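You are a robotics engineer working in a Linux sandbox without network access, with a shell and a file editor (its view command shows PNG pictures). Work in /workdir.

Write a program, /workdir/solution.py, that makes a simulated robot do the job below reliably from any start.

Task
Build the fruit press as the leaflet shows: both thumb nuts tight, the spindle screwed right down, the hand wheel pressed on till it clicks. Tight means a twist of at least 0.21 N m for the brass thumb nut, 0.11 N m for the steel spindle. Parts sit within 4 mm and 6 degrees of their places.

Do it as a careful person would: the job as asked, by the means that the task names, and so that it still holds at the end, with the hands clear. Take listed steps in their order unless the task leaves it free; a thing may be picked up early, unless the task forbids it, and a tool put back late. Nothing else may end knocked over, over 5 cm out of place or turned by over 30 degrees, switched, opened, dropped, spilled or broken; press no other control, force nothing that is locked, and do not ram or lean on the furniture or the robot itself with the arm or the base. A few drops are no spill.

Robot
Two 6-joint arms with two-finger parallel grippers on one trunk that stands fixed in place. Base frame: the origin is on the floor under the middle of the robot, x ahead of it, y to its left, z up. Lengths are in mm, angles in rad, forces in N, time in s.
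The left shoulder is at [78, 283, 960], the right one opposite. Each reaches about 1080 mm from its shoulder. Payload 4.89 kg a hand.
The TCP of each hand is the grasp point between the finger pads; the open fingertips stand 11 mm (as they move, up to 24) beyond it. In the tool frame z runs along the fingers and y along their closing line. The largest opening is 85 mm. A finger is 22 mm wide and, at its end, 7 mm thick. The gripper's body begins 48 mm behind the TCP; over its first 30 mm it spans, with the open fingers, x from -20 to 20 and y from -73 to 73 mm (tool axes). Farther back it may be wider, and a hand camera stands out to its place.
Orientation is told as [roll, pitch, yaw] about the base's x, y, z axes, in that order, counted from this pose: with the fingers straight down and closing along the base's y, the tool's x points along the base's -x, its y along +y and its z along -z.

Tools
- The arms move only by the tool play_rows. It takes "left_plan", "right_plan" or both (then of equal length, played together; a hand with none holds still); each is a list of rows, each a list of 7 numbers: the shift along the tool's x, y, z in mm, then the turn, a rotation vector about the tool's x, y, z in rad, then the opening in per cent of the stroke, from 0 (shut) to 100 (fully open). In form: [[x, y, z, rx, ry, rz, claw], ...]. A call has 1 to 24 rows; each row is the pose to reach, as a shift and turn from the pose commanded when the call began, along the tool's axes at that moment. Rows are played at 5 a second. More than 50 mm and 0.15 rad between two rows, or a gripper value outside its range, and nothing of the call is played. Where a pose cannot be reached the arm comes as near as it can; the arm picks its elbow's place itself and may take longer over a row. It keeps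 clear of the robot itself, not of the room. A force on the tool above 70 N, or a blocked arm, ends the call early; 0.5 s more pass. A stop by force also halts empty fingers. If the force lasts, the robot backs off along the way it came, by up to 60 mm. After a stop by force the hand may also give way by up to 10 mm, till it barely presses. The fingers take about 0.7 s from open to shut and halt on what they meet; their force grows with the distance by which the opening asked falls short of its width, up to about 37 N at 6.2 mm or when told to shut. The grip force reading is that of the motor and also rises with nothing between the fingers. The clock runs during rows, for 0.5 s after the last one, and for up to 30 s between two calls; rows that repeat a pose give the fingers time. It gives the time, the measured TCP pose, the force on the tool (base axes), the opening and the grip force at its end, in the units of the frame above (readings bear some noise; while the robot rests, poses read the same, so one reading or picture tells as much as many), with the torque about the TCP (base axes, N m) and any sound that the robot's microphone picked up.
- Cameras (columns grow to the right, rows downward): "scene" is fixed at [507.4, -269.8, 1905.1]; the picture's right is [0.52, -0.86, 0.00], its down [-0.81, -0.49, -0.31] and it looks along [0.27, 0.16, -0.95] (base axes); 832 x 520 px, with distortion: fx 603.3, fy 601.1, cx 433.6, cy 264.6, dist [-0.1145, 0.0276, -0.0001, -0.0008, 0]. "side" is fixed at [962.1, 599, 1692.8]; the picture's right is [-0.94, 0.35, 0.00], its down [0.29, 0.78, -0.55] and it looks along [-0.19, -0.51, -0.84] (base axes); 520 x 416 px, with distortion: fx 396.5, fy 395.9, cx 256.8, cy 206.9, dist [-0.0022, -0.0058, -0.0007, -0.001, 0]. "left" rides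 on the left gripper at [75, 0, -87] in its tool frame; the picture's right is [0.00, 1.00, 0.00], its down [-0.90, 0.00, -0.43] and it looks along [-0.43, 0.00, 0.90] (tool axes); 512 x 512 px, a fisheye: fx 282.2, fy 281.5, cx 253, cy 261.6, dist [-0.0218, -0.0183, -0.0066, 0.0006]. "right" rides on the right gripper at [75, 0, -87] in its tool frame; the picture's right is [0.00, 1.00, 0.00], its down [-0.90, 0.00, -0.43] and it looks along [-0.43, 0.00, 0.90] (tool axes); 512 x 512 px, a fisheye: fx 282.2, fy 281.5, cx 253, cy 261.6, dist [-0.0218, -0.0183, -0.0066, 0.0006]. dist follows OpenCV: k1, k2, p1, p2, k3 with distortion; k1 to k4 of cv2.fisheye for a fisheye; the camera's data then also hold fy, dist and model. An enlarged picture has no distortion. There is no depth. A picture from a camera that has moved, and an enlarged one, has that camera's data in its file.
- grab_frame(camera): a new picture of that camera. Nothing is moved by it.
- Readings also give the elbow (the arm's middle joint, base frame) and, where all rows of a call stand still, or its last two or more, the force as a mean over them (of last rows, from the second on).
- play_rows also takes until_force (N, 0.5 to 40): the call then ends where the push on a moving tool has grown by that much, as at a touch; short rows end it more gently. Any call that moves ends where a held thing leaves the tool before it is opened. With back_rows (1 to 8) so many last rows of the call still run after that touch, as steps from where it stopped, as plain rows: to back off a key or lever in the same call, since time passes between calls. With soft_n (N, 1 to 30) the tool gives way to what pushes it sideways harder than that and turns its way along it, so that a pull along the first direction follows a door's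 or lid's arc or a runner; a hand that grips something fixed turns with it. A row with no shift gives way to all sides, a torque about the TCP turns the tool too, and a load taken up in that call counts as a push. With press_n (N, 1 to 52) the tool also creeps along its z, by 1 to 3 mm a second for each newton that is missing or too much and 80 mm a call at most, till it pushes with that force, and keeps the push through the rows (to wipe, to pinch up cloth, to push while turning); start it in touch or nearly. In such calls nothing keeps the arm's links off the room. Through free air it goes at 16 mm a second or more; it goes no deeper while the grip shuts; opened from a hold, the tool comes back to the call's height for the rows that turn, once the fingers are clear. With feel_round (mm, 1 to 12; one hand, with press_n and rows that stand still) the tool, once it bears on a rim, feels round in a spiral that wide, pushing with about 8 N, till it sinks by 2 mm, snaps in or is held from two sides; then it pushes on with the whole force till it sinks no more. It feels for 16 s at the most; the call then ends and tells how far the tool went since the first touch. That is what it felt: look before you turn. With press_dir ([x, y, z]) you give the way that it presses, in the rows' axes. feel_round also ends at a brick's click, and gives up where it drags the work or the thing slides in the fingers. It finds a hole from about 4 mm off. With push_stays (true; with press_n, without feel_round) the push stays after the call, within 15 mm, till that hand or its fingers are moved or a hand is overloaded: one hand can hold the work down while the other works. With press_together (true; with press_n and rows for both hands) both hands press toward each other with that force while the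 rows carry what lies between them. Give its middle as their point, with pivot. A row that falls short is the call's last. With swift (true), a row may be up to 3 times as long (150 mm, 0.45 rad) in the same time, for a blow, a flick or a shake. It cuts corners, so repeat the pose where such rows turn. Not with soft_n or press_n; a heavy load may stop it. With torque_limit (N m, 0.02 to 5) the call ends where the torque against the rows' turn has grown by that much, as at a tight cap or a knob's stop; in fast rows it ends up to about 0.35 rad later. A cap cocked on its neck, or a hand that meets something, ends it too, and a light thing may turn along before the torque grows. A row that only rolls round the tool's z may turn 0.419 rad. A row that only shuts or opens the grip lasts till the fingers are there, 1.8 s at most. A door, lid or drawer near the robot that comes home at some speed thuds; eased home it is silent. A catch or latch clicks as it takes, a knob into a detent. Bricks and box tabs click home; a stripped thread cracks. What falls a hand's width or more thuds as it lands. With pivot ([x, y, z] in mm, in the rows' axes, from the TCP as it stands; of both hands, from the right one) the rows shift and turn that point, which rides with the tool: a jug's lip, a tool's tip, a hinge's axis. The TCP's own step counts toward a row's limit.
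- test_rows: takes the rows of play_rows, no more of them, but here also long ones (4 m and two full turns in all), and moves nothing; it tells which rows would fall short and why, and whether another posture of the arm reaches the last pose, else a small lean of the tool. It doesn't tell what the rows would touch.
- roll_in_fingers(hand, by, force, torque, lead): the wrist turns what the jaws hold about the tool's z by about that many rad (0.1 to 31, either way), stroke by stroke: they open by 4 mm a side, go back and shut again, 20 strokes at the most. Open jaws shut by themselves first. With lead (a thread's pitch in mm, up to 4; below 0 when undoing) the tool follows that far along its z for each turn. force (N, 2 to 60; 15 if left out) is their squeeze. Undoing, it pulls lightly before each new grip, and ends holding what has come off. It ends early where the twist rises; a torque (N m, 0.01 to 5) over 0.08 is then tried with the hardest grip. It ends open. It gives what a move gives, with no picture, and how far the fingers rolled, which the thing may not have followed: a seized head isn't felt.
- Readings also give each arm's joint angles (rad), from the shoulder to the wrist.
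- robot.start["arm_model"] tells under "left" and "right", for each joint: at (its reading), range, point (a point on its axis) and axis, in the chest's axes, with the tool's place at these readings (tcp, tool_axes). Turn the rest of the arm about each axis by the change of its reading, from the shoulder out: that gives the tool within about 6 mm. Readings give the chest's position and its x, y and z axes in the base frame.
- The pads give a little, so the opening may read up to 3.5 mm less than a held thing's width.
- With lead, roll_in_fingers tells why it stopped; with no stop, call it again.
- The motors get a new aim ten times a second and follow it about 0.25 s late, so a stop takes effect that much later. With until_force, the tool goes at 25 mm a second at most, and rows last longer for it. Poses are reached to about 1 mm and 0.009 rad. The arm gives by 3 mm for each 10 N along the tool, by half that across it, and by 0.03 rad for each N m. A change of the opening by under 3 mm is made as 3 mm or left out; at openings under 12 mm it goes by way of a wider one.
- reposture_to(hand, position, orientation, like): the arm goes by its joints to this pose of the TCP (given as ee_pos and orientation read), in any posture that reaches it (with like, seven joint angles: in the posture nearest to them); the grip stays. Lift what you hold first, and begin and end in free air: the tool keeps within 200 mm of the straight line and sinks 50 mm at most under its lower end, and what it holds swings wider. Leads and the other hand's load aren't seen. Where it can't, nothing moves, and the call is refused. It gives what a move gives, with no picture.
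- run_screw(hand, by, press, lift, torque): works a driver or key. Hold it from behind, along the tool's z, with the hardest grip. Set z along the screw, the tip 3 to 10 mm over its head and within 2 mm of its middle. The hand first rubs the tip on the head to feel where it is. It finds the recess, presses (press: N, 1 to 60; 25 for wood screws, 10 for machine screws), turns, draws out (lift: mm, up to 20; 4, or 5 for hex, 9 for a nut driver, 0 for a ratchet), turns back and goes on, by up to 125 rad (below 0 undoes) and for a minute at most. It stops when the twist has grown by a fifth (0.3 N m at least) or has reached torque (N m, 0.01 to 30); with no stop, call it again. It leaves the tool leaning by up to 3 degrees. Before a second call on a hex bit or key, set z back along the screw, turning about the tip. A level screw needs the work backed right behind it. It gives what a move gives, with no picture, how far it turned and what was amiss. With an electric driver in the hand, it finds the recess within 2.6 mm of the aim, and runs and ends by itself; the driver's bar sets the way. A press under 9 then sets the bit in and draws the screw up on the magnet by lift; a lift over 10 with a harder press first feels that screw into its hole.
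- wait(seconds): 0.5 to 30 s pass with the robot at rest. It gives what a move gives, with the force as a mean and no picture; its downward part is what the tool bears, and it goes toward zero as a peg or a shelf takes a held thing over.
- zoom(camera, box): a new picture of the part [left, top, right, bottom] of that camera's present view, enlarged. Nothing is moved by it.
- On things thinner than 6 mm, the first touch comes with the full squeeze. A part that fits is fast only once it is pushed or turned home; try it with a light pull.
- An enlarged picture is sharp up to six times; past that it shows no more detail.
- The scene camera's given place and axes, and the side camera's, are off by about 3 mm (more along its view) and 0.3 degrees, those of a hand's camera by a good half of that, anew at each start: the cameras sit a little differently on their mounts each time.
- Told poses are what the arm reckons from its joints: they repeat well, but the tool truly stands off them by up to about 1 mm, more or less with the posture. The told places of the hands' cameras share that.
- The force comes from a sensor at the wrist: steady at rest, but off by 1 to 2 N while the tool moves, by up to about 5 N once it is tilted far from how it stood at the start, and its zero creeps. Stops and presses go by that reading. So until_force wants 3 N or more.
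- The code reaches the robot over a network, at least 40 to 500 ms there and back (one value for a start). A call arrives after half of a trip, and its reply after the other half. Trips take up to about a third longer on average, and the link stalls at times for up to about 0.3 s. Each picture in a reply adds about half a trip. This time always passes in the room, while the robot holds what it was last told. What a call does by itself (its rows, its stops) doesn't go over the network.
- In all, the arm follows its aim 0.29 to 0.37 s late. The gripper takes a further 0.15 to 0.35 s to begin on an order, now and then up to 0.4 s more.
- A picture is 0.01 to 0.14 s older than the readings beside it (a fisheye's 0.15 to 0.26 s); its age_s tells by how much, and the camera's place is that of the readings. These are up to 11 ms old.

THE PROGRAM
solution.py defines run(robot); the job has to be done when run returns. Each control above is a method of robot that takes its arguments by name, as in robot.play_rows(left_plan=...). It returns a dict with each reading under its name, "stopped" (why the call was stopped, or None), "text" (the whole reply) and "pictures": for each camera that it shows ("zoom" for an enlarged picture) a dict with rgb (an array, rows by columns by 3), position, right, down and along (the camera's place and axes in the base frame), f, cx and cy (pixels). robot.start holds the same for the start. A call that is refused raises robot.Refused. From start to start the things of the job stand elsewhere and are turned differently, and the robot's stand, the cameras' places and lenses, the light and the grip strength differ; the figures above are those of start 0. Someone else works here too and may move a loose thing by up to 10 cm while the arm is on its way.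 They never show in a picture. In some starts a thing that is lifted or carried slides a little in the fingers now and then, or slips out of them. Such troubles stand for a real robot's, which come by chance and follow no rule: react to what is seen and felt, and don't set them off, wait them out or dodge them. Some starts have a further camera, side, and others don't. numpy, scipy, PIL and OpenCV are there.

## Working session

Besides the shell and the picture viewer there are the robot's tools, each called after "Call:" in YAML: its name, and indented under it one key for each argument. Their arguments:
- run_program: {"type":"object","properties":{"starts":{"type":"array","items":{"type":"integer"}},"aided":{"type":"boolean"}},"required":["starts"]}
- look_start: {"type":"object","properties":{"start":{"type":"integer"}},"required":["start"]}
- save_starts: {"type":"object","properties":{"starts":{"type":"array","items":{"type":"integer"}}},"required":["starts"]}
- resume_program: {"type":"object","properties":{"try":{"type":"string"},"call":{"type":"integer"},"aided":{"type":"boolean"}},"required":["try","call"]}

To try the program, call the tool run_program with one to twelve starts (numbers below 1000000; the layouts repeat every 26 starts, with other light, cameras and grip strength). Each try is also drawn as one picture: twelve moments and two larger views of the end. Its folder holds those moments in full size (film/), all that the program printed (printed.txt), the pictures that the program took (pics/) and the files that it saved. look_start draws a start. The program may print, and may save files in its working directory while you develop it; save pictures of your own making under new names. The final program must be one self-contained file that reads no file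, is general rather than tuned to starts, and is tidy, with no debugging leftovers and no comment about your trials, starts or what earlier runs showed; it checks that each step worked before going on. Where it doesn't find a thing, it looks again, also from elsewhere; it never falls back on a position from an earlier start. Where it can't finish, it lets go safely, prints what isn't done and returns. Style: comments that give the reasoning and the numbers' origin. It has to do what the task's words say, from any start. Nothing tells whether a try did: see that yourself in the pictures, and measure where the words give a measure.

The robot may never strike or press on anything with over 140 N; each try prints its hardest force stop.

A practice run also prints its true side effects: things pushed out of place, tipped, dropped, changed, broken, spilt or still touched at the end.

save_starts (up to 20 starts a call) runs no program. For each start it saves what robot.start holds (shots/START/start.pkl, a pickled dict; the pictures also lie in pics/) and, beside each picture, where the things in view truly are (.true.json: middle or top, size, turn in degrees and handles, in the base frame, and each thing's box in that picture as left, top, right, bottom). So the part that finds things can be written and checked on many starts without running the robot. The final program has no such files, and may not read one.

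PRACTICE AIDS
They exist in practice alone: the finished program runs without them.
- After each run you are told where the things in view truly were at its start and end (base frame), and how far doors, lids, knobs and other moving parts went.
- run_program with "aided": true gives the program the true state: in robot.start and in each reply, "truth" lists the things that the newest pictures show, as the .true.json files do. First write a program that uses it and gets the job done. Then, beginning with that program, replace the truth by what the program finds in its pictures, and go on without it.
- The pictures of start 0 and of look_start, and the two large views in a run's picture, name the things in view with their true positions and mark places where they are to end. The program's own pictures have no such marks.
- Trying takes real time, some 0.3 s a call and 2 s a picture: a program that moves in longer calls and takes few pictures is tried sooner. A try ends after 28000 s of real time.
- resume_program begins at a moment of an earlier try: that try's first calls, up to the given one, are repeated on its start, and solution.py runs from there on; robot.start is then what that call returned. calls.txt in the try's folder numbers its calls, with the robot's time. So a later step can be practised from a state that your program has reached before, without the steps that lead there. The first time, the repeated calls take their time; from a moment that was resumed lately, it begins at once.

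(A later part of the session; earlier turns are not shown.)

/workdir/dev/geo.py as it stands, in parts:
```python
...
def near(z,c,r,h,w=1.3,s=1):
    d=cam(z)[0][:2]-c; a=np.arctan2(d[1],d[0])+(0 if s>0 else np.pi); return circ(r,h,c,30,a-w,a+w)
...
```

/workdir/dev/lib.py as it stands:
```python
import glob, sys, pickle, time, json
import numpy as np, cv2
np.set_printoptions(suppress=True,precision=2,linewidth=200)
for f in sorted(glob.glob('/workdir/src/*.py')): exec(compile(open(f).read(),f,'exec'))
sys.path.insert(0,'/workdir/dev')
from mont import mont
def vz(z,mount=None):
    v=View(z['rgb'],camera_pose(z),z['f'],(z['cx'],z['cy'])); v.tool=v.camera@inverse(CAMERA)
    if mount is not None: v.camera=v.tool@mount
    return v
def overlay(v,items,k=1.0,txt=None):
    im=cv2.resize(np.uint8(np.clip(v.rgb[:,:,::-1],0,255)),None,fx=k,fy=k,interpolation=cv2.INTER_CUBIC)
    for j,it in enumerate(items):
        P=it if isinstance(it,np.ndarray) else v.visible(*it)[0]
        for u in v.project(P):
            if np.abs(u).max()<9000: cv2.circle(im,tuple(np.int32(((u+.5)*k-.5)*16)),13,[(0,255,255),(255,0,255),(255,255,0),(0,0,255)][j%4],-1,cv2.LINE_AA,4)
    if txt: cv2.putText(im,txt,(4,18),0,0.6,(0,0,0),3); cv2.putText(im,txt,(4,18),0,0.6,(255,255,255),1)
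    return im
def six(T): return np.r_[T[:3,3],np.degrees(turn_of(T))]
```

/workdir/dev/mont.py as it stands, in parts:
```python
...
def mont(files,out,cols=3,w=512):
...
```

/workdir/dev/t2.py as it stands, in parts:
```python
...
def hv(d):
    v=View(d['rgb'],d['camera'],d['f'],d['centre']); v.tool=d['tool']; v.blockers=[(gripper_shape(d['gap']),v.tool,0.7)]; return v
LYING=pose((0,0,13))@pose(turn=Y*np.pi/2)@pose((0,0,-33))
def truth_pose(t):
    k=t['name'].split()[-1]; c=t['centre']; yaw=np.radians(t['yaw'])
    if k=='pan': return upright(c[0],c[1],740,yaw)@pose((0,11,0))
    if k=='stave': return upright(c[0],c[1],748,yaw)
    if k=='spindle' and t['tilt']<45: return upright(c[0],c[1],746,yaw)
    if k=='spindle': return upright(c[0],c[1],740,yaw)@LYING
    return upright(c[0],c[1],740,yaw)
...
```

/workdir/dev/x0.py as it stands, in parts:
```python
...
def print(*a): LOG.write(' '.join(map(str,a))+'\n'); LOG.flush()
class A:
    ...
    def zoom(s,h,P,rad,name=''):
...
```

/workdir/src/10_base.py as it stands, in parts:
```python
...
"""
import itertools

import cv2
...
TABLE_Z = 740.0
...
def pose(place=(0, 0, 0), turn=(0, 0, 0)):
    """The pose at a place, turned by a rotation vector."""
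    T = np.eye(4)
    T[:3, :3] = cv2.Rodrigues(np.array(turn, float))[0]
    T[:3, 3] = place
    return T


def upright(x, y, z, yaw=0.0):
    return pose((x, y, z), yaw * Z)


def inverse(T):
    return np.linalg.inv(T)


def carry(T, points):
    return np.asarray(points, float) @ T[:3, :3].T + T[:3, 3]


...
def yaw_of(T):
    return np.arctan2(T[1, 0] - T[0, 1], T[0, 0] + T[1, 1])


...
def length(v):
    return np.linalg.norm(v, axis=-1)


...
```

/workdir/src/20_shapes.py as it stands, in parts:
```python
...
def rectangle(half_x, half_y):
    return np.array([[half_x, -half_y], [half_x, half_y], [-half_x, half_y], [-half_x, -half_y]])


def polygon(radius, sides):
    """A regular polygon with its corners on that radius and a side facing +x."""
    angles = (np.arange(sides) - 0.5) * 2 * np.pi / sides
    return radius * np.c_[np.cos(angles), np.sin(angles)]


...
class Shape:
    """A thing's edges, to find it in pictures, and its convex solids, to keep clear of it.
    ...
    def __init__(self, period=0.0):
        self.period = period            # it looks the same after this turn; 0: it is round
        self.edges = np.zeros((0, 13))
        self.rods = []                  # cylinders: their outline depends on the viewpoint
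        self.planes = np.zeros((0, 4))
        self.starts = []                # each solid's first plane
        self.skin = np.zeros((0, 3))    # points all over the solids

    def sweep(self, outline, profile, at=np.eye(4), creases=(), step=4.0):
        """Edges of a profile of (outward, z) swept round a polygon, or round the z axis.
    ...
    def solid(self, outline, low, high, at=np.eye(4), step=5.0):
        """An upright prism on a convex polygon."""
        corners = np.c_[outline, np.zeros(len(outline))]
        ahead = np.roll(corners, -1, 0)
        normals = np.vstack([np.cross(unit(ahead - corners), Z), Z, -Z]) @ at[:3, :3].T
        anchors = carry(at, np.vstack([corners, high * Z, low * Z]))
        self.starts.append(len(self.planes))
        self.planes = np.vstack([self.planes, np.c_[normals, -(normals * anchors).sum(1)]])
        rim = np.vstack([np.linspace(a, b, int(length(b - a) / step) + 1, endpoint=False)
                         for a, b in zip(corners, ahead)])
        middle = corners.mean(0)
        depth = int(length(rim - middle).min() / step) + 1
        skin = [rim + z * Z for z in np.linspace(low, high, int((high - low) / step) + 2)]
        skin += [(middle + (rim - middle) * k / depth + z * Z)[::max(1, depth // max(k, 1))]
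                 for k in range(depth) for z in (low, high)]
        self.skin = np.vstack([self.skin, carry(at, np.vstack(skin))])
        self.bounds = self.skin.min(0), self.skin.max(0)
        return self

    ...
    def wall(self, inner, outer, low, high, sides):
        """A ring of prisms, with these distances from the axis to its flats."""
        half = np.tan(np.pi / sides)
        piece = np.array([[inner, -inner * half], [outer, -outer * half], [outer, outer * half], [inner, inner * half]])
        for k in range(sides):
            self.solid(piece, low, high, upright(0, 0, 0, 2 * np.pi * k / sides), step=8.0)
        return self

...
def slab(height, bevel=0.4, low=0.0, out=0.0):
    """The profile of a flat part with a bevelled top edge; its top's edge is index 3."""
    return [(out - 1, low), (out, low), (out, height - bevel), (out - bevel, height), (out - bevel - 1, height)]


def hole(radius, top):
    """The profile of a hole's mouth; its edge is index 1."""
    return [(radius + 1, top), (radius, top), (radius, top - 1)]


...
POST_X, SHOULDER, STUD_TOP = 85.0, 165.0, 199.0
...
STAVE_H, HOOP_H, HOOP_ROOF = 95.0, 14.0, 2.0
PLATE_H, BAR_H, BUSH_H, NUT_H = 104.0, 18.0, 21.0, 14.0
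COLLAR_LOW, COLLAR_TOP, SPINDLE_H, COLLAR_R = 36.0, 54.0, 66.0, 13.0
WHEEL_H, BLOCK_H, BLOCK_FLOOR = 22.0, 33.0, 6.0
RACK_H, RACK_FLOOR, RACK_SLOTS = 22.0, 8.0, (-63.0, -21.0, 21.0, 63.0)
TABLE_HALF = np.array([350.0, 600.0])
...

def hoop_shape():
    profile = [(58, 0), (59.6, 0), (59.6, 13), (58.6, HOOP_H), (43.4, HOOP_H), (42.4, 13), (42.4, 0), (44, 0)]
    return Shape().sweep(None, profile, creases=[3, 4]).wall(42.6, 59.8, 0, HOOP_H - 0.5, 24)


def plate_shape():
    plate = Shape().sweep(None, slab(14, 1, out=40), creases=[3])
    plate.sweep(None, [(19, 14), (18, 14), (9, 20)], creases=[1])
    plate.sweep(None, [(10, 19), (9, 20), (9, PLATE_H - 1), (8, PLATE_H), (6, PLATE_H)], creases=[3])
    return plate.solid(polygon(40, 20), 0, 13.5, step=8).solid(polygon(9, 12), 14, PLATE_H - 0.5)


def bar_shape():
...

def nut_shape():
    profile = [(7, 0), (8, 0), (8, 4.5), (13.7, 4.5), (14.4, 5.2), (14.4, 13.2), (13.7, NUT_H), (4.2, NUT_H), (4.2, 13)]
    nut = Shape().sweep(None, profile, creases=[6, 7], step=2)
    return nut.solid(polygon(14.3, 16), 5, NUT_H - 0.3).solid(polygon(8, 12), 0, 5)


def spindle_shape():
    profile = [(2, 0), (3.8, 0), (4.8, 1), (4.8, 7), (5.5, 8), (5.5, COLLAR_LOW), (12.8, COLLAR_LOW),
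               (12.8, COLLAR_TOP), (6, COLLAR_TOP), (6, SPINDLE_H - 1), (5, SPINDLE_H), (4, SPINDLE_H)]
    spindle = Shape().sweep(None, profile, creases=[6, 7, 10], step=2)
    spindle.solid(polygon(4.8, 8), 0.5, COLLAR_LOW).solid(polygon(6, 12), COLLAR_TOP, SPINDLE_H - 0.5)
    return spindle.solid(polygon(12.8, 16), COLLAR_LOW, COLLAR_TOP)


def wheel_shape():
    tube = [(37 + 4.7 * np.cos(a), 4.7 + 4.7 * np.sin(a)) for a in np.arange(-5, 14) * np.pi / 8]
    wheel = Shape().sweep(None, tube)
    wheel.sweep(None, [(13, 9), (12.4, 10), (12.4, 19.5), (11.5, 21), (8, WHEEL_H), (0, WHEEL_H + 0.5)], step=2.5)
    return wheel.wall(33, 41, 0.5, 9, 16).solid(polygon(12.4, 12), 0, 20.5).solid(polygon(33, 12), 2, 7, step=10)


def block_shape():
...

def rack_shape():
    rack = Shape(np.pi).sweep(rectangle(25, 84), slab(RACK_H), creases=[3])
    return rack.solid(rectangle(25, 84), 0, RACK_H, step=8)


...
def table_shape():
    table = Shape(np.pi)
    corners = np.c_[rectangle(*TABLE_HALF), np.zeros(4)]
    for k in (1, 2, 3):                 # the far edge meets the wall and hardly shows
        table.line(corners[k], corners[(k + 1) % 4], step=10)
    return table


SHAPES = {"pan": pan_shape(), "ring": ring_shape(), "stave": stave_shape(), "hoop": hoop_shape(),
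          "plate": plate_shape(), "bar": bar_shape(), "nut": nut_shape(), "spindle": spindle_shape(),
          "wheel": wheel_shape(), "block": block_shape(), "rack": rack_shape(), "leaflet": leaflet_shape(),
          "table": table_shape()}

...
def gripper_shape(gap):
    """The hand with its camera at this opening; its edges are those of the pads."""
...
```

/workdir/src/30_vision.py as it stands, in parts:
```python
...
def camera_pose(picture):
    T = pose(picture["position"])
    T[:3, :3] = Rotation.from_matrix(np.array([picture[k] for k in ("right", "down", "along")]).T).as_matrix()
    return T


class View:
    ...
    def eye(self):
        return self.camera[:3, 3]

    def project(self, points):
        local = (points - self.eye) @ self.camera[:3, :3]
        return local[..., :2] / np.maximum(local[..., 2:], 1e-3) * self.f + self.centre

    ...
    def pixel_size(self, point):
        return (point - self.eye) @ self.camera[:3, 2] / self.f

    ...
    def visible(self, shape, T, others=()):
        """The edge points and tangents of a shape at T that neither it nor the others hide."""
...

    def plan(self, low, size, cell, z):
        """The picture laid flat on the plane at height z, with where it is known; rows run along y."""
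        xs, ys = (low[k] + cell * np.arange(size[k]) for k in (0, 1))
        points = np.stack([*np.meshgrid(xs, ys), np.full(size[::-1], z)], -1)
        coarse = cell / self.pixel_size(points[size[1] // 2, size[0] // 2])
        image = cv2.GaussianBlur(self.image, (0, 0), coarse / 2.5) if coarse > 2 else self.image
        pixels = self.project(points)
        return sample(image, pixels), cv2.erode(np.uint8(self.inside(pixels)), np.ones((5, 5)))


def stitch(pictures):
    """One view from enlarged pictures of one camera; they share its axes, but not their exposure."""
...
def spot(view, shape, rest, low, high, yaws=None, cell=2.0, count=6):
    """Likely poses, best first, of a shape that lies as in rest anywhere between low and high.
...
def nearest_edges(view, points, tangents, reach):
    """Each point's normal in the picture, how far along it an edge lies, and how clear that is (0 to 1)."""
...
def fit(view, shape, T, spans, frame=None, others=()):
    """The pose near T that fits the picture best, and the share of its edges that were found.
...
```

View /workdir/dbg/m.png

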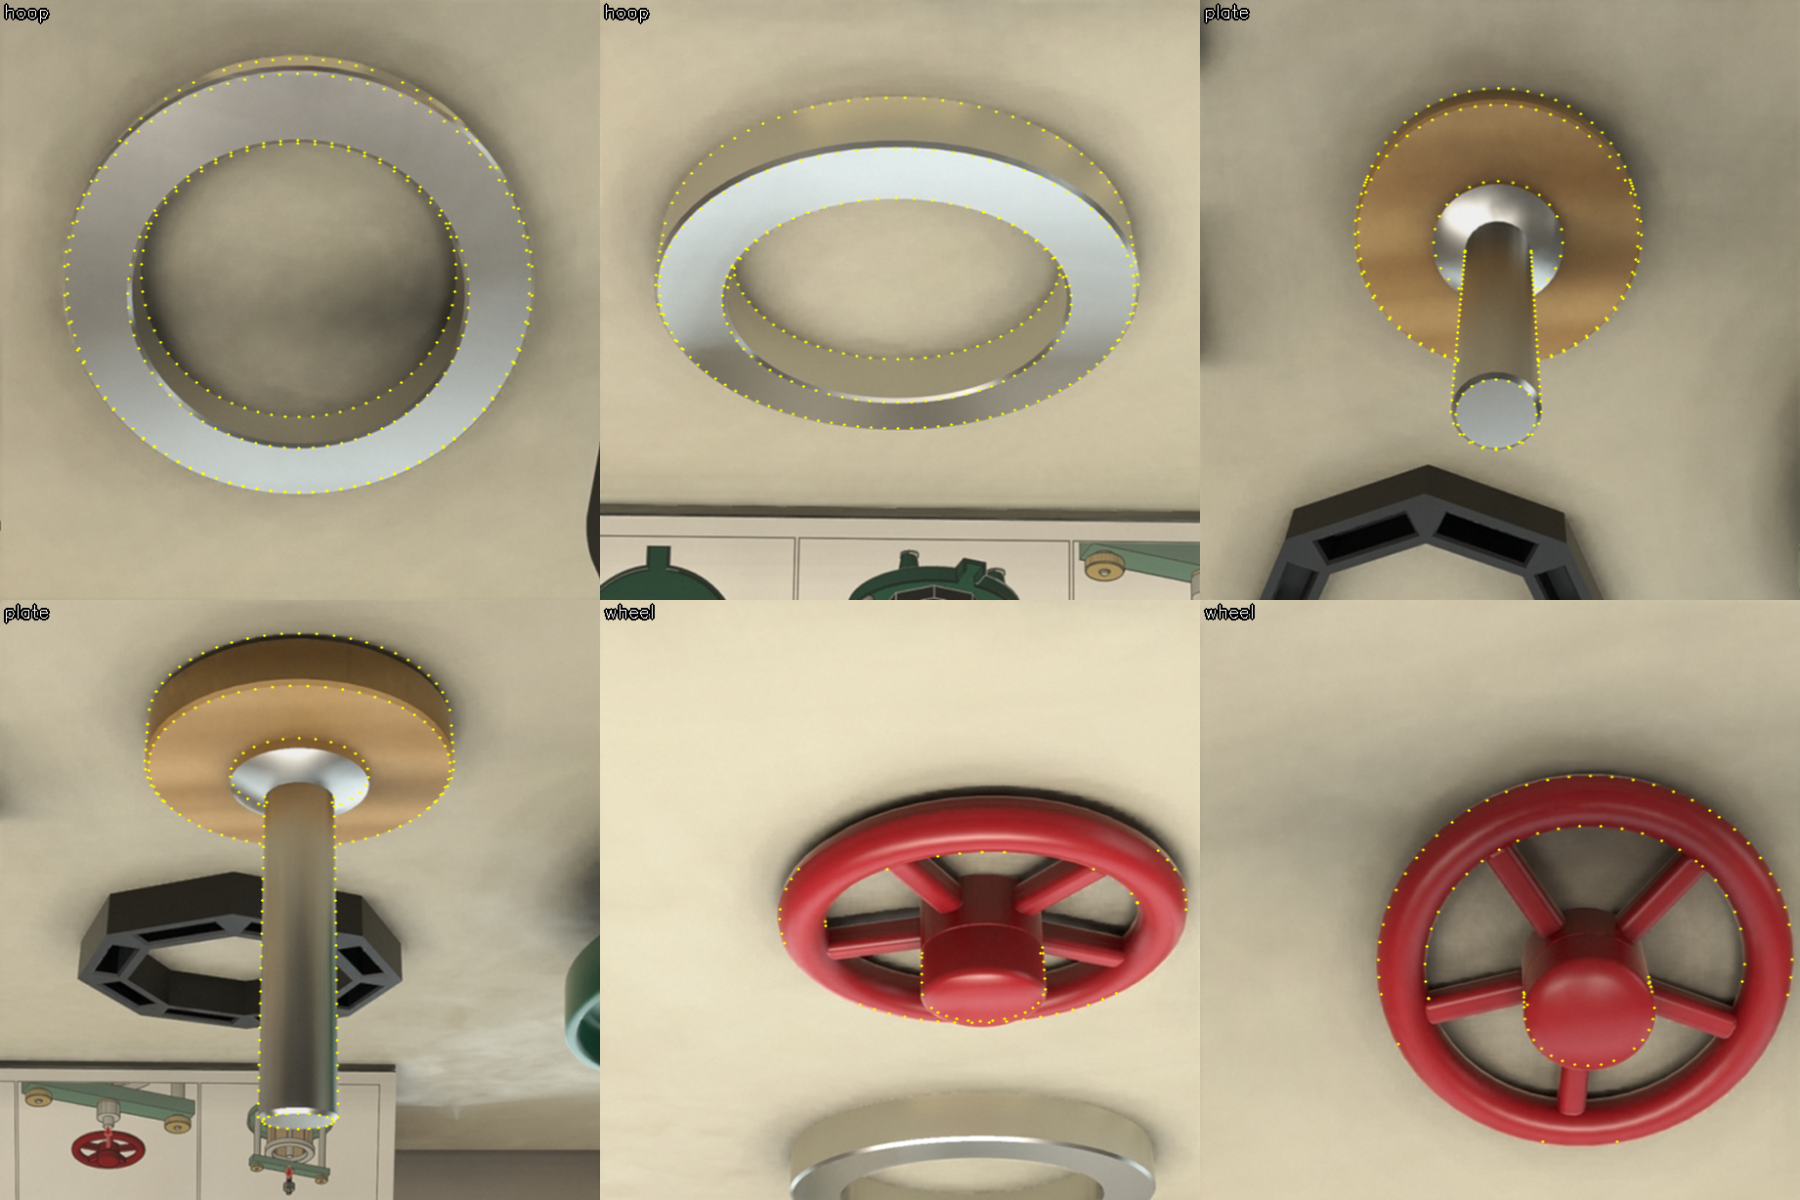

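```bash
cd /workdir && python3 - <<'E'
import re
s=open('src/20_shapes.py').read()
def sub(name,new):
    global s
    a=s.index(f'def {name}('); b=s.index('\n\n\n',a)
    s=s[:a]+new.strip('\n')+s[b:]
sub('hoop_shape','''
def hoop_shape():
    """Its outer wall mirrors the table and hardly shows, so it has no edges there."""
    hoop = Shape().sweep(None, [(59.1, 13), (59.1, HOOP_H), (43.4, HOOP_H), (43.4, 13)], creases=[1, 2])
    return hoop.sweep(None, [(42.3, 1), (42.3, 0), (44, 0)]).wall(42.6, 59.8, 0, HOOP_H - 0.5, 24)
''')
sub('plate_shape','''
def plate_shape():
    plate = Shape().sweep(None, [(39, 0), (39.9, 0), (39.9, 13), (39, 13)], creases=[2])
    plate.sweep(None, [(18, 16), (18, 16.8), (9, 20)], creases=[1])
    plate.sweep(None, [(10, 19), (9, 20), (9, PLATE_H - 1.5), (8, PLATE_H), (6, PLATE_H)], creases=[3])
    return plate.solid(polygon(40, 20), 0, 13, step=8).solid(polygon(9, 12), 13, PLATE_H - 0.5)
''')
sub('nut_shape','''
def nut_shape():
    profile = [(7, 0), (8, 0), (8, 4.5), (14, 4.5), (14.65, 5.2), (14.65, 13.3), (14.1, NUT_H), (4.3, NUT_H), (4.3, 13)]
    nut = Shape().sweep(None, profile, creases=[6, 7], step=2)
    return nut.solid(polygon(14.5, 16), 5, NUT_H - 0.3).solid(polygon(8, 12), 0, 5)
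''')
sub('spindle_shape','''
def spindle_shape():
    profile = [(2, 0), (3.6, 0), (4.5, 1), (4.5, 7), (5.7, 8), (5.7, COLLAR_LOW), (COLLAR_R, COLLAR_LOW),
               (COLLAR_R, COLLAR_TOP), (6, COLLAR_TOP), (6, SPINDLE_H - 1), (5, SPINDLE_H), (4, SPINDLE_H)]
    spindle = Shape().sweep(None, profile, creases=[6, 7, 10], step=2)
    spindle.solid(polygon(4.5, 8), 0.5, COLLAR_LOW).solid(polygon(6, 12), COLLAR_TOP, SPINDLE_H - 0.5)
    return spindle.solid(polygon(COLLAR_R, 16), COLLAR_LOW, COLLAR_TOP)
''')
sub('wheel_shape','''
def wheel_shape():
    tube = [(37.2 + 4.7 * np.cos(a), 4.5 + 4.6 * np.sin(a)) for a in np.arange(-5, 14) * np.pi / 8]
    wheel = Shape().sweep(None, tube)
    wheel.sweep(None, [(13, 9), (12.6, 10), (12.6, 20.2), (11.6, 21.8), (8, WHEEL_H + 0.5), (0, 23)], step=2.5)
    return wheel.wall(34.5, 39.8, 1.2, 7.8, 16).solid(polygon(12.4, 12), 0, 21)
''')
s=s.replace("36.0, 54.0, 66.0, 13.0","36.0, 54.0, 66.0, 12.9")
open('src/20_shapes.py','w').write(s)
E
cat > dev/t5.py <<'E'
exec(open('/workdir/dev/t2.py').read().split("if __name__")[0])
for s in map(int,sys.argv[2:]):
    D=pickle.load(open(f'runs/008_start{s}/data.pkl','rb')); v=stitch(D['tiles'])
    for k in sys.argv[1].split(','):
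        t0=time.time(); lo,hi=(560,-750),(1200,600); yaws=None; rest=np.eye(4); cell=2.0; sh=SHAPES.get(k,SHAPES['spindle'])
        if k=='table': lo,hi,yaws,cell=(850,-300),(1120,300),[0],4.
        if k=='leaflet': lo,hi,yaws,cell=(850,-700),(1250,500),np.arange(-.5,.5,.025),4.
        if k=='pan': cell=4.
        if k=='lying': rest=LYING
        C=spot(v,sh,rest,lo,hi,yaws,cell); t1=time.time()
        R=[fit(v,sh,T,[3*cell,3*cell,0,0,0,0.08*(sh.period>0 or k=='lying')*(0.3 if k=='table' else 1)],upright(*T[:2,3],740)) for T in C]
        tr=[t for t in D['truth'] if t['name'].endswith('spindle' if k=='lying' else k)]
        print(s,k,f'{t1-t0:.1f}+{time.time()-t1:.1f}s',[t['centre'][:2] for t in tr][:2],' | '.join(f'{T[0,3]:.0f},{T[1,3]:.0f},{np.degrees(yaw_of(T)):.0f} {q:.2f}' for T,q in R[:5]))
E
python3 dev/t5.py table,leaflet,pan,rack,ring,hoop,bar,wheel,plate,block,lying,nut 3 15
```

```text
3 table 0.0+0.6s [] 932,-9,0 0.82 | 933,-40,0 0.72 | 933,-101,0 0.53 | 933,-248,0 0.51 | 933,-69,0 0.45
3 leaflet 0.6+0.1s [] 1030,-370,17 0.62 | 1041,-405,17 0.43 | 1076,-356,0 0.35 | 1054,-449,17 0.39 | 1076,-334,0 0.37
3 pan 0.5+0.3s [[784.0, -10.0]] 796,-10,-90 0.61 | 878,-449,-86 0.18 | 751,-405,88 0.13 | 636,-212,65 0.19 | 853,-251,-96 0.15
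3 rack 0.2+0.1s [] 937,245,16 0.57 | 926,242,16 0.50 | 1162,-713,90 0.36 | 935,254,16 0.56 | 617,-516,0 0.47
3 ring 0.1+0.1s [[845.0, -259.0]] 848,-259,39 0.65 | 877,-459,13 0.28 | 745,-413,8 0.20 | 878,-448,35 0.20 | 791,-8,42 0.20
3 hoop 0.1+0.0s [[872.0, -460.0]] 876,-459,0 0.82 | 847,-257,0 0.45 | 744,-413,0 0.21 | 879,-444,0 0.20 | 790,-8,0 0.25
3 bar 0.4+0.1s [[647.0, 269.0]] 647,269,105 0.80 | 799,-618,0 0.38 | 858,-618,0 0.36 | 877,-618,0 0.35 | 886,-618,0 0.35
3 wheel 0.1+0.0s [] 743,-417,0 0.88 | 873,-463,0 0.33 | 848,-257,0 0.30 | 625,-215,0 0.29 | 629,-221,0 0.24
3 plate 0.1+0.0s [[624.0, -218.0]] 626,-219,0 0.75 | 849,-253,0 0.21 | 747,-414,0 0.34 | 879,-461,0 0.25 | 791,-9,0 0.24
3 block 0.1+0.0s [] 727,-286,0 0.85 | 954,184,14 0.34 | 753,190,2 0.31 | 943,181,16 0.28 | 727,-268,-0 0.37
3 lying 0.4+0.1s [[725.0, -178.0]] 1133,-214,-164 0.43 | 881,-461,-1 0.29 | 1129,-203,-162 0.48 | 785,-431,-16 0.32 | 971,-462,179 0.34
3 nut 0.0+0.0s [[653.0, -347.0], [622.0, -147.0]] 623,-148,0 0.79 | 655,-348,0 0.75 | 644,269,0 0.45 | 720,-402,0 0.52 | 772,-411,0 0.58
15 table 0.0+0.5s [] 1035,40,0 0.88 | 1035,9,0 0.68 | 1035,-53,0 0.50 | 1035,-213,0 0.46 | 1015,40,0 0.46
15 leaflet 1.2+0.2s [] 1082,-298,-3 0.73 | 1059,126,0 0.39 | 1080,-334,-3 0.52 | 908,180,-6 0.18 | 1059,168,0 0.34
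15 pan 0.7+0.3s [[1064.0, 63.0]] 1058,63,92 0.73 | 762,-385,-48 0.20 | 966,-181,-48 0.22 | 816,-48,71 0.20 | 926,-338,141 0.14
15 rack 0.2+0.1s [] 750,142,-1 0.49 | 750,157,-1 0.44 | 709,-462,0 0.46 | 708,143,0 0.33 | 711,-659,1 0.39
15 ring 0.1+0.1s [[964.0, -204.0]] 970,-204,3 0.79 | 934,-347,8 0.32 | 766,-398,12 0.19 | 931,-343,32 0.20 | 823,-54,24 0.12
15 hoop 0.1+0.0s [[928.0, -348.0]] 934,-348,0 0.76 | 972,-205,0 0.45 | 927,-333,0 0.25 | 766,-401,0 0.24 | 823,-55,0 0.19
15 bar 0.4+0.1s [[907.0, 67.0]] 912,67,88 0.78 | 784,-565,-0 0.38 | 812,-566,-0 0.38 | 858,-566,-0 0.38 | 836,-566,-0 0.37
15 wheel 0.1+0.0s [] 767,-403,0 0.90 | 934,-352,0 0.31 | 825,-53,0 0.31 | 969,-203,0 0.33 | 1110,-469,0 0.30
15 plate 0.2+0.0s [[817.0, -54.0]] 821,-54,0 0.69 | 968,-203,0 0.31 | 767,-402,0 0.41 | 932,-352,0 0.21 | 1108,-463,0 0.32
15 block 0.1+0.0s [] 830,-236,0 0.91 | 749,143,-1 0.36 | 749,143,-1 0.36 | 749,183,0 0.46 | 748,99,-1 0.32
15 lying 0.6+0.1s [[808.0, -164.0]] 1032,-132,-133 0.56 | 904,-271,47 0.46 | 972,-199,47 0.59 | 719,188,-178 0.33 | 719,143,-179 0.23
15 nut 0.0+0.0s [[719.0, -306.0], [725.0, -154.0]] 729,-154,0 0.70 | 911,67,0 0.36 | 724,-306,0 0.62 | 741,-408,0 0.53 | 784,-378,0 0.52
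```

```bash
cd /workdir && cat > dev/t6.py <<'E'
exec(open('/workdir/dev/t2.py').read().split("if __name__")[0])
from scipy.optimize import minimize
def score(make,p,data,sig):
    sh=make(p); tot=0
    for v,T,oth in data:
        P,t=v.visible(sh,T,oth)
        if len(P)<5: continue
        n,o,c=nearest_edges(v,P,t,6); tot+=np.mean(c/(1+(o/sig)**2))
    return tot/len(data)
def tune(make,p,data,names):
    p=np.array(p,float)
    for step in (2,1,.5,.25,.1):
        for rep in range(2):
            for i in range(len(p)):
                c=[p+np.eye(len(p))[i]*step*k for k in (0,-1,1,-2,2)]
                p=c[int(np.argmax([score(make,q,data,max(1.5,2*step)) for q in c]))]
    print(dict(zip(names,np.round(p,2).tolist())),score(make,p,data,1.5)); return p
racks=[];bars=[];blocks=[]
for s in (3,9,14,15,5,7):
    D=pickle.load(open(f'runs/008_start{s}/data.pkl','rb'))
    st=[truth_pose(t) for t in D['truth'] if 'stave' in t['name']]
    for d in D['views']:
        v=hv(d)
        if d['name']=='stave':
            j=int(np.argmin([length(T[:2,3]-d['c'][:2]) for T in st])); grp=st[j//4*4:j//4*4+4]
            T,q=fit(v,SHAPES['stave'],st[j],[3,3,0,0,0,.05]); c=np.mean([g[:3,3] for g in grp],0)
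            off=carry(inverse(st[j]),c); R=T@pose((0,np.round(off[1]/21)*21,-8))
            racks.append((v,R,[(SHAPES['stave'],R@pose((0,y,8))) for y in RACK_SLOTS]))
        if d['name']=='bar':
            t=[t for t in D['truth'] if 'bar' in t['name']][0]; T,q=fit(v,SHAPES['bar'],truth_pose(t),[3,3,0,0,0,.05]); bars.append((v,T,[]))
G=pickle.load(open('dbg/geom.pkl','rb')); M=pickle.load(open('dbg/mount0.pkl','rb'))
for g in G:
    v=vz(g,M[g['hand']]); v.blockers=[(gripper_shape(85.3),v.tool,0.7)]
    if g['name']=='bar':
        T,q=max([fit(v,SHAPES['bar'],upright(845,354,740,a),[3,3,0,0,0,.06]) for a in np.arange(0,3.1,.1)],key=lambda x:x[1]); bars+=[(v,T,[])]*2; print('bar',q)
mk=lambda p:Shape().sweep(rectangle(p[0],p[1]),slab(p[2]),creases=[3]).solid(rectangle(p[0],p[1]),0,p[2],step=30)
p=tune(mk,[25,84,22],racks,['hx','hy','h'])
def mb(p):
    bar = Shape(np.pi).sweep(rectangle(100, p[0]), slab(p[1]), creases=[3])
    for side in (1, -1): bar.sweep(None, hole(p[2], p[1]), pose(side * POST_X * X), creases=[1])
    bar.sweep(None, [(p[3], p[1]), (p[3], p[4]), (p[5], p[4]), (p[5]-1, p[4] - 1)], creases=[1, 2], step=2.5)
    return bar.solid(rectangle(100, p[0]), 0, p[1],step=30).solid(polygon(p[3], 12), p[1], p[4])
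pb=tune(mb,[14,18,4.8,12,21,7.3],bars,['hy','h','hole','bush','top','bore'])
mont([overlay(v,[(mk(p),T,o)],1.2) for v,T,o in racks[:2]]+[overlay(v,[(mb(pb),T,o)],1.2) for v,T,o in bars[-8::2]],'dbg/m.png',3,560)
E
python3 dev/t6.py
```

```text
bar 0.7603911776463359
bar 0.6565042286452718
bar 0.7341765610885055
bar 0.7527401810920297
{'hx': 28.4, 'hy': 85.65, 'h': 20.2} 0.789879497411714
{'hy': 13.9, 'h': 18.0, 'hole': 4.8, 'bush': 12.0, 'top': 17.0, 'bore': 7.3} 0.7579147896798596
```

View /workdir/dbg/m.png

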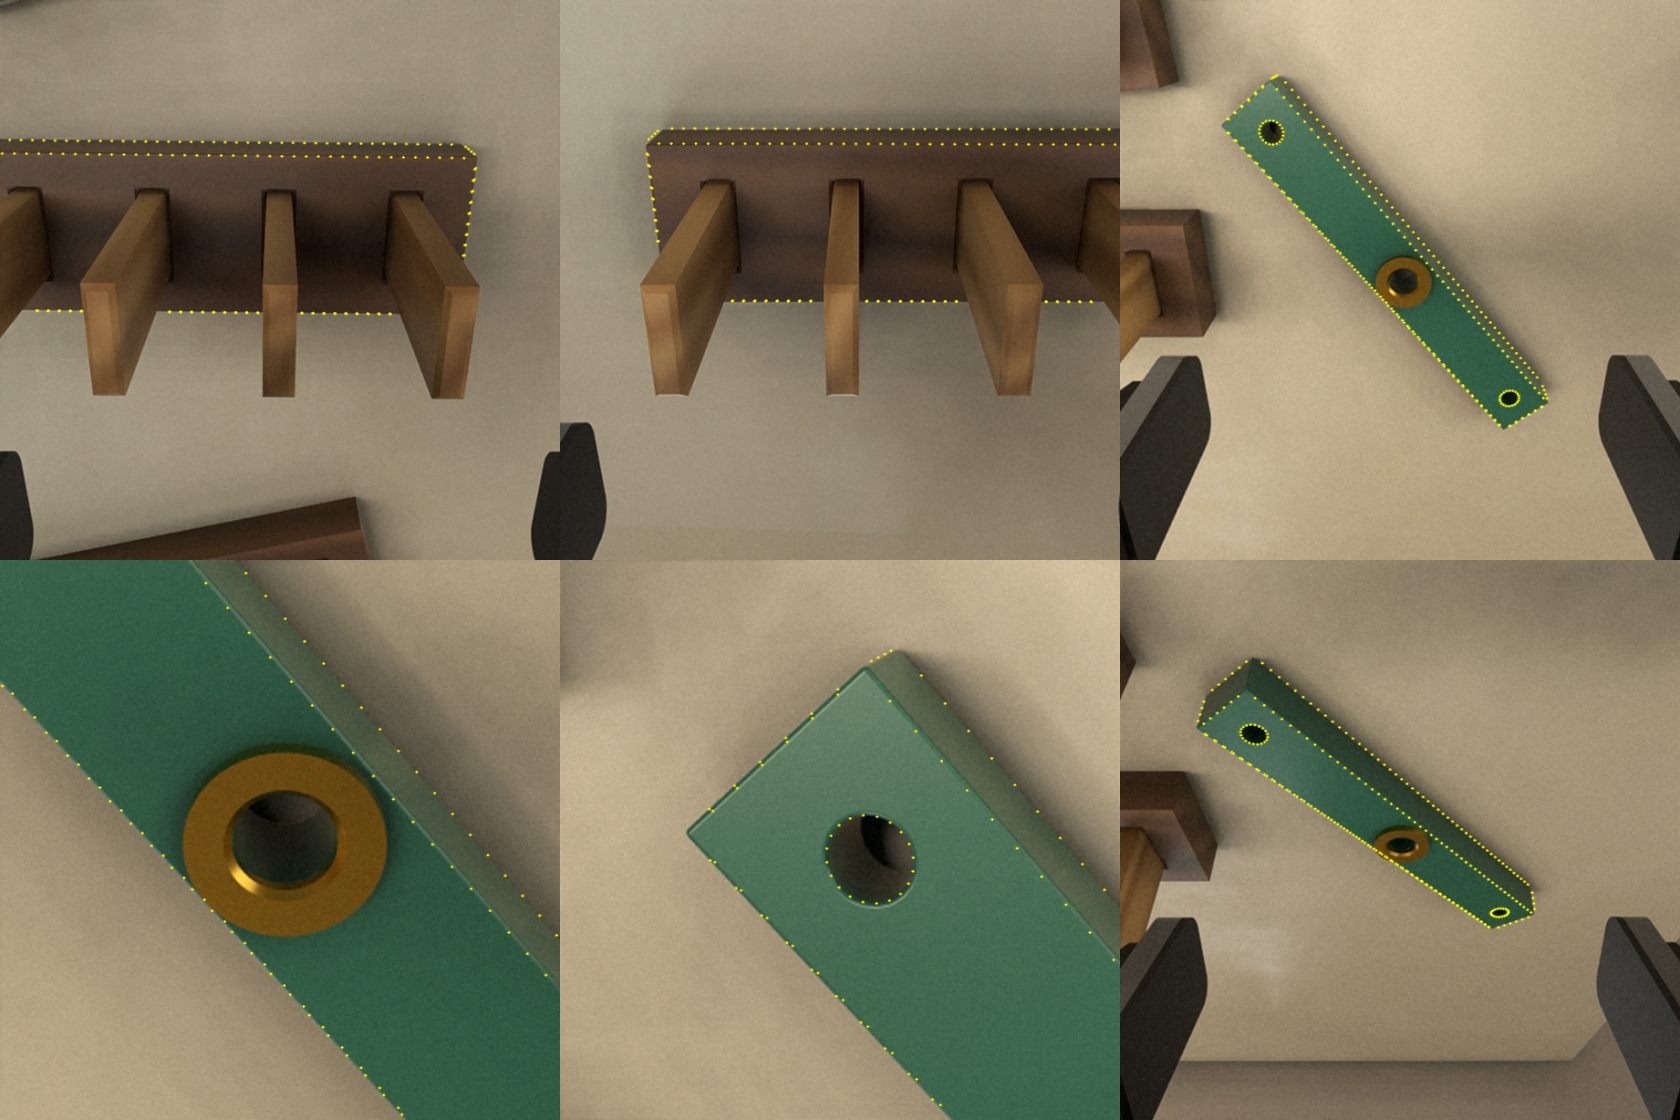

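```bash
cd /workdir && python3 - <<'E'
s=open('src/20_shapes.py').read()
def sub(name,new):
    global s
    a=s.index(f'def {name}('); b=s.index('\n\n\n',a)
    s=s[:a]+new.strip('\n')+s[b:]
s=s.replace("RACK_H, RACK_FLOOR, RACK_SLOTS = 22.0, 8.0, (-63.0, -21.0, 21.0, 63.0)","RACK_H, RACK_SLOTS = 20.0, [pose((0, y, 8)) for y in (-63, -21, 21, 63)]")
sub('rack_shape','''
def rack_shape(slots=()):
    rack = Shape(np.pi).sweep(rectangle(28.3, 85.6), slab(RACK_H), creases=[3])
    for slot in slots:
        rack.sweep(rectangle(15, 4), slab(STAVE_H, 1.5), slot, creases=[3]).solid(rectangle(15, 4), 0, STAVE_H - 1, slot)
    return rack.solid(rectangle(28.3, 85.6), 0, RACK_H, step=8)
''')
s=s.replace('''"table": table_shape()}''','''"full rack": rack_shape(RACK_SLOTS), "table": table_shape()}''')
s=s.replace('''        self.starts = []                # each solid's first plane
''','''        self.starts = []                # each solid's first plane
        self.corners = []               # each solid's corners
''')
s=s.replace('''        self.starts.append(len(self.planes))
''','''        self.starts.append(len(self.planes))
        self.corners.append(carry(at, np.vstack([corners + low * Z, corners + high * Z])))
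''')
open('src/20_shapes.py','w').write(s)
s=open('src/30_vision.py').read()
s=s.replace('''    def plan(self, low''','''    def without(self, others):
        """The same view with these shapes blanked out, so that they are not taken for something else."""
        view = copy.copy(self)
        view.known = self.known.copy()
        for shape, T in others:
            for corners in shape.corners:
                points = carry(T, corners)
                if ((points - self.eye) @ self.camera[:3, 2]).min() > 20:
                    hull = cv2.convexHull(np.int32(self.project(points)))
                    cv2.fillConvexPoly(view.known, hull, 0)
                    cv2.polylines(view.known, [hull], True, 0, int(4 / self.pixel_size(points[0])) + 1)
        return view

    def plan(self, low''')
open('src/30_vision.py','w').write(s)
s=open('src/10_base.py').read()
s=s.replace("import itertools\n","import copy\nimport itertools\n")
open('src/10_base.py','w').write(s)
E
cat > src/50_bench.py <<'E'


# ---------------------------------------------------------------- what stands on the table

# The ways a part can rest on a flat top, each with the middle of its footprint at the origin.
STANDING = np.eye(4)
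LYING_SPINDLE = pose((0, 0, COLLAR_R), Y * np.pi / 2) @ pose(-SPINDLE_H / 2 * Z)
LYING_STAVE = pose((0, 0, 4), X * np.pi / 2) @ pose(-STAVE_H / 2 * Z)
RESTS = {"spindle": [LYING_SPINDLE], "stave": [LYING_STAVE]}
SEEN = 0.36         # the share of its edges that a thing must show; clutter gives 0.1 to 0.3


class Thing:
    def __init__(self, kind, T):
        self.kind, self.shape, self.T = kind, SHAPES[kind], T
        self.fitted = kind == "pan"         # it is part of the press by now


def enlarged(robot, camera):
    """The table's region in a fixed camera's enlarged pictures, at about 1 mm a pixel."""
    lens = robot.start["pictures"][camera]
    frame = np.array(lens["rgb"].shape[1::-1])
    xs, ys = np.meshgrid(np.arange(540, 1260, 30), np.arange(-800, 640, 30))
    local = carry(inverse(camera_pose(lens)), np.c_[xs.ravel(), ys.ravel(), np.full(xs.size, TABLE_Z)])
    local = local[length(local[:, :2]) < 1.1 * local[:, 2]]
    matrix = np.array([[lens["f"], 0, lens["cx"]], [0, lens["fy"], lens["cy"]], [0, 0, 1]])
    pixels = cv2.projectPoints(local, np.zeros(3), np.zeros(3), matrix, np.array(lens["dist"], float))[0][:, 0]
    pixels = pixels[((pixels > 0) & (pixels < frame)).all(1)]
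    size = frame * 0.9 * lens["f"] / np.median(local[:, 2])
    low = np.minimum(pixels.min(0), frame - size)
    high = np.maximum(low, pixels.max(0) - size)
    corners = itertools.product(*(np.linspace(a, b, int(np.ceil((b - a) / (0.9 * s))) + 1)
                                  for a, b, s in zip(low, high, size)))
    return stitch([robot.zoom(camera=camera, box=[int(edge) for edge in (*corner, *(corner + size))])["pictures"]["zoom"]
                   for corner in corners if (np.abs(pixels - corner - size / 2) < 0.45 * size).all(1).any()])


def search(view, shape, rests, low, high, yaws=None, cell=2.0):
    """The best pose of a shape resting between low and high, and the share of its edges that show."""
    best = None, 0.0
    whole = copy.copy(view)
    whole.known, whole.blockers = np.ones_like(view.known), []
    for rest in rests:
        turns = shape.period > 0 or rest[2, 2] < 0.9
        reach = length(carry(rest, shape.edges[:, :3])[:, :2]).max()
        for T in spot(view, shape, rest, low, high, yaws, cell):
            frame = upright(*(T @ inverse(rest))[:3, 3])
            T, quality = fit(view, shape, T, [3 * cell, 3 * cell, 0, 0, 0, turns * min(0.15, 4 * cell / reach)], frame)
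            shown = len(view.visible(shape, T)[0]) / max(1, len(whole.visible(shape, T)[0]))
            best = max(best, (T, quality * min(1, shown + 0.15)), key=lambda pair: pair[1])
    return best


class Bench:
    """The table and the things on it."""

    def __init__(self):
        self.table = None
        self.things = []

    def all(self, kind):
        return [thing for thing in self.things if thing.kind == kind]

    def one(self, kind):
        return self.all(kind)[0]

    def shapes(self, *but):
        return [(thing.shape, thing.T) for thing in self.things if thing not in but]

    def on_table(self, point, margin):
        return (np.abs(carry(inverse(self.table), point)[..., :2]) < TABLE_HALF - margin).all()

    # -- finding things

    def find(self, view, kind, but=(), near=None, reach=150):
        """Where one more thing of this kind is, anywhere on the table or near a place; None if it doesn't show."""
        low, high = self.table[:2, 3] - TABLE_HALF + 12, self.table[:2, 3] + TABLE_HALF - 12
        if near is not None:
            low, high = np.maximum(low, near[:2] - reach), np.minimum(high, near[:2] + reach)
        if (high - low).min() < 10:
            return None
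        view = view.without(self.shapes(*but))
        if kind == "leaflet":       # it faces the robot, more or less
            T, quality = search(view, SHAPES[kind], [STANDING], low, high, np.arange(-0.6, 0.6, 0.03), cell=5.0)
        else:
            T, quality = search(view, SHAPES[kind], RESTS.get(kind, [STANDING]), low, high,
                                cell=4.0 if kind == "pan" else 2.0)
        if kind == "spindle":
            for block in self.all("block"):
                bare = view.without([]) if False else view
        note("find", kind, None if T is None else T[:3, 3], quality)
        return T if quality > SEEN else None
E
cat > dev/t7.py <<'E'
exec(open('/workdir/dev/t2.py').read().split("if __name__")[0])
def note(*a): print(*[np.round(x,2) if not isinstance(x,str) and x is not None else x for x in a],end=' | ')
ims=[]
for s in map(int,sys.argv[1:]):
    D=pickle.load(open(f'runs/008_start{s}/data.pkl','rb')); v=stitch(D['tiles']); b=Bench(); t0=time.time()
    b.table,q=search(v,SHAPES['table'],[STANDING],(800,-400),(1200,400),[0],5.); print(s,six(b.table),q)
    for k in 'leaflet,pan,full rack,full rack,ring,hoop,bar,wheel,plate,block,spindle,nut,nut,nut,spindle,stave,plate'.split(','):
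        T=b.find(v,k)
        if T is not None: b.things.append(Thing(k,T))
    print(time.time()-t0)
    ims.append(overlay(v,b.shapes()))
mont(ims,'dbg/m.png',2,900)
E
python3 dev/t7.py 9 14 5 7 3 15
```

```text
9 [930.66 -67.8  740.     0.     0.     0.18] 0.6566372575508913
find leaflet [ 989.   -404.09  740.  ] 0.56 | find pan [785.63 -72.81 740.  ] 0.59 | find full rack [759.9 221.4 740. ] 0.75 | find full rack [910.93 187.56 740.  ] 0.69 | find ring [ 846.38 -260.83  740.  ] 0.64 | find hoop [ 832.64 -517.69  740.  ] 0.84 | find bar [631.23 206.34 740.  ] 0.89 | find wheel [ 680.47 -507.9   740.  ] 0.84 | find plate [ 714.08 -240.72  740.  ] 0.57 | find block [ 725.06 -340.81  740.  ] 0.9 | find spindle [ 637.81 -120.88  752.9 ] 0.33 | find nut [ 616.82 -132.1   740.  ] 0.83 | find nut [ 618.7  -227.39  740.  ] 0.8 | find nut [ 835.06 -392.76  740.  ] 0.41 | find spindle [1233.14 -493.27  752.9 ] 0.16 | find stave [1260.12 -565.74  744.  ] 0.55 | find plate [ 601.46 -646.    740.  ] 0.19 | 8.335659742355347
14 [976.44  -7.73 740.     0.     0.     0.17] 0.7172190387789347
find leaflet [1026.34 -364.87  740.  ] 0.82 | find pan [864.88   0.24 740.  ] 0.64 | find full rack [812.24 217.59 740.  ] 0.69 | find full rack [895.26 228.08 740.  ] 0.69 | find ring [ 898.14 -210.38  740.  ] 0.67 | find hoop [ 875.1 -401.4  740. ] 0.69 | find bar [714.21 290.05 740.  ] 0.79 | find wheel [ 717.96 -431.98  740.  ] 0.67 | find plate [ 771.86 -188.63  740.  ] 0.66 | find block [ 774.36 -285.13  740.  ] 0.88 | find spindle [ 667.9  -565.44  752.9 ] 0.3 | find nut [697.02 -69.36 740.  ] 0.87 | find nut [ 686.81 -166.59  740.  ] 0.79 | find nut [ 706.27 -339.62  740.  ] 0.42 | find spindle [678.43 230.69 752.9 ] 0.34 | find stave [639.6  483.15 744.  ] 0.45 | find plate [ 646.59 -596.49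  740.  ] 0.21 | 11.899447441101074
5 [930.97  -6.83 740.     0.     0.    -0.16] 0.8049410109794195
find leaflet [1001.25 -243.17  740.  ] 0.54 | find pan [709.17 -11.24 740.  ] 0.79 | find full rack [901.4  229.38 740.  ] 0.82 | find full rack [769.62 262.63 740.  ] 0.73 | find ring [ 866.01 -220.76  740.  ] 0.76 | find hoop [ 858.86 -391.18  740.  ] 0.66 | find bar [641.74 215.46 740.  ] 0.93 | find wheel [ 651.49 -421.89  740.  ] 0.84 | find plate [ 715.49 -177.1   740.  ] 0.75 | find block [ 710.43 -329.24  740.  ] 0.73 | find spindle [633.56 152.59 752.9 ] 0.36 | find nut [ 631.57 -195.17  740.  ] 0.82 | find nut [ 729.71 -263.47  740.  ] 0.81 | find nut [595.23 571.24 740.  ] 0.26 | find spindle [ 633.33 -204.49  752.9 ] 0.37 | find stave [595.48 496.79 744.  ] 0.48 | find plate [ 599.84 -583.32  740.  ] 0.17 | 10.40543508529663
7 [ 930.68 -105.41  740.      0.      0.     -0.15] 0.6241979401413745
find leaflet [ 975.32 -463.42  740.  ] 0.64 | find pan [817.55 -98.49 740.  ] 0.71 | find full rack [683.27 134.1  740.  ] 0.82 | find full rack [847.47 128.58 740.  ] 0.77 | find ring [ 869.76 -302.7   740.  ] 0.73 | find hoop [ 847.42 -591.8   740.  ] 0.77 | find bar [871.15 289.25 740.  ] 0.86 | find wheel [ 668.34 -484.31  740.  ] 0.9 | find plate [ 724.18 -299.26  740.  ] 0.71 | find block [ 724.37 -384.16  740.  ] 0.89 | find spindle [631.26  89.74 752.9 ] 0.39 | find nut [ 633.08 -289.7   740.  ] 0.82 | find nut [ 620.9  -216.08  740.  ] 0.81 | find nut [ 837.84 -429.08  740.  ] 0.39 | find spindle [ 631.6  -220.99  752.9 ] 0.28 | find stave [593.91 397.28 744.  ] 0.44 | find plate [ 838.54 -581.02  740.  ] 0.12 | 10.707999467849731
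3 [932.48  -9.45 740.     0.     0.     0.19] 0.8234586352864861
find leaflet [1030.37 -370.13  740.  ] 0.62 | find pan [796.   -9.9 740. ] 0.61 | find full rack [929.23 241.89 740.  ] 0.74 | find full rack [753.17 257.91 740.  ] 0.73 | find ring [ 847.94 -258.96  740.  ] 0.64 | find hoop [ 875.83 -459.31  740.  ] 0.82 | find bar [646.83 269.   740.  ] 0.8 | find wheel [ 742.89 -416.76  740.  ] 0.88 | find plate [ 626.09 -218.8   740.  ] 0.75 | find block [ 727.17 -285.74  740.  ] 0.86 | find spindle [1121.65 -561.17  752.9 ] 0.28 | find nut [ 623.3 -147.6  740. ] 0.79 | find nut [ 654.81 -347.26  740.  ] 0.75 | find nut [ 742.76 -181.83  740.  ] 0.47 | find spindle [1121.65 -561.17  752.9 ] 0.28 | find stave [ 681.03 -591.09  744.  ] 0.43 | find plate [1116.86 -567.67  740.  ] 0.15 | 6.829197883605957
15 [1034.51   40.37  740.      0.      0.      0.08] 0.8862173410901975
find leaflet [1082.16 -297.62  740.  ] 0.73 | find pan [1058.39   63.43  740.  ] 0.73 | find full rack [947.56 295.68 740.  ] 0.75 | find full rack [747.17 143.24 740.  ] 0.66 | find ring [ 969.77 -203.81  740.  ] 0.79 | find hoop [ 933.67 -347.89  740.  ] 0.76 | find bar [911.98  67.08 740.  ] 0.78 | find wheel [ 767.22 -403.3   740.  ] 0.91 | find plate [821.29 -54.2  740.  ] 0.69 | find block [ 830.05 -235.83  740.  ] 0.91 | find spindle [ 738.37 -287.88  752.9 ] 0.34 | find nut [ 729.26 -153.88  740.  ] 0.7 | find nut [ 723.72 -305.92  740.  ] 0.62 | find nut [ 799.61 -157.75  740.  ] 0.49 | find spindle [736.94 181.36 752.9 ] 0.4 | find stave [ 700.25 -462.66  744.  ] 0.47 | find plate [1013.64  600.1   740.  ] 0.12 | 10.626363277435303
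```

```bash
cd /workdir && cat > dev/t8.py <<'E'
exec(open('/workdir/dev/t2.py').read().split("if __name__")[0])
def note(*a): pass
ims=[]
for s in (9,14,7,3,15,5):
    D=pickle.load(open(f'runs/008_start{s}/data.pkl','rb')); v=stitch(D['tiles']); b=Bench(); t0=time.time()
    b.table,q=search(v,SHAPES['table'],[STANDING],(800,-400),(1200,400),[0],5.)
    for k in 'leaflet,pan,full rack,full rack,ring,hoop,bar,wheel,plate,block,nut,nut'.split(','):
        T=b.find(v,k)
        if T is not None: b.things.append(Thing(k,T))
    pickle.dump((b.table,[(t.kind,t.T) for t in b.things]),open(f'dbg/world{s}.pkl','wb'))
    low=b.table[:2,3]-TABLE_HALF+8; size=[int(n) for n in (2*TABLE_HALF-16)/2]
    flat,known=v.without(b.shapes()).plan(low,size,2.,745)
    g=np.sqrt(sum(cv2.Sobel(flat,cv2.CV_32F,k,1-k,scale=1/8)**2 for k in (0,1)).mean(2))*known
    im=np.uint8(np.clip(g*25,0,255)); im=np.dstack([im,im,np.maximum(im,80*(1-known))])
    ims.append(np.ascontiguousarray(im.transpose(1,0,2)[::-1,::-1]))
mont(ims,'dbg/m.png',3,592)
E
python3 dev/t8.py
```

```text
(no output)
```

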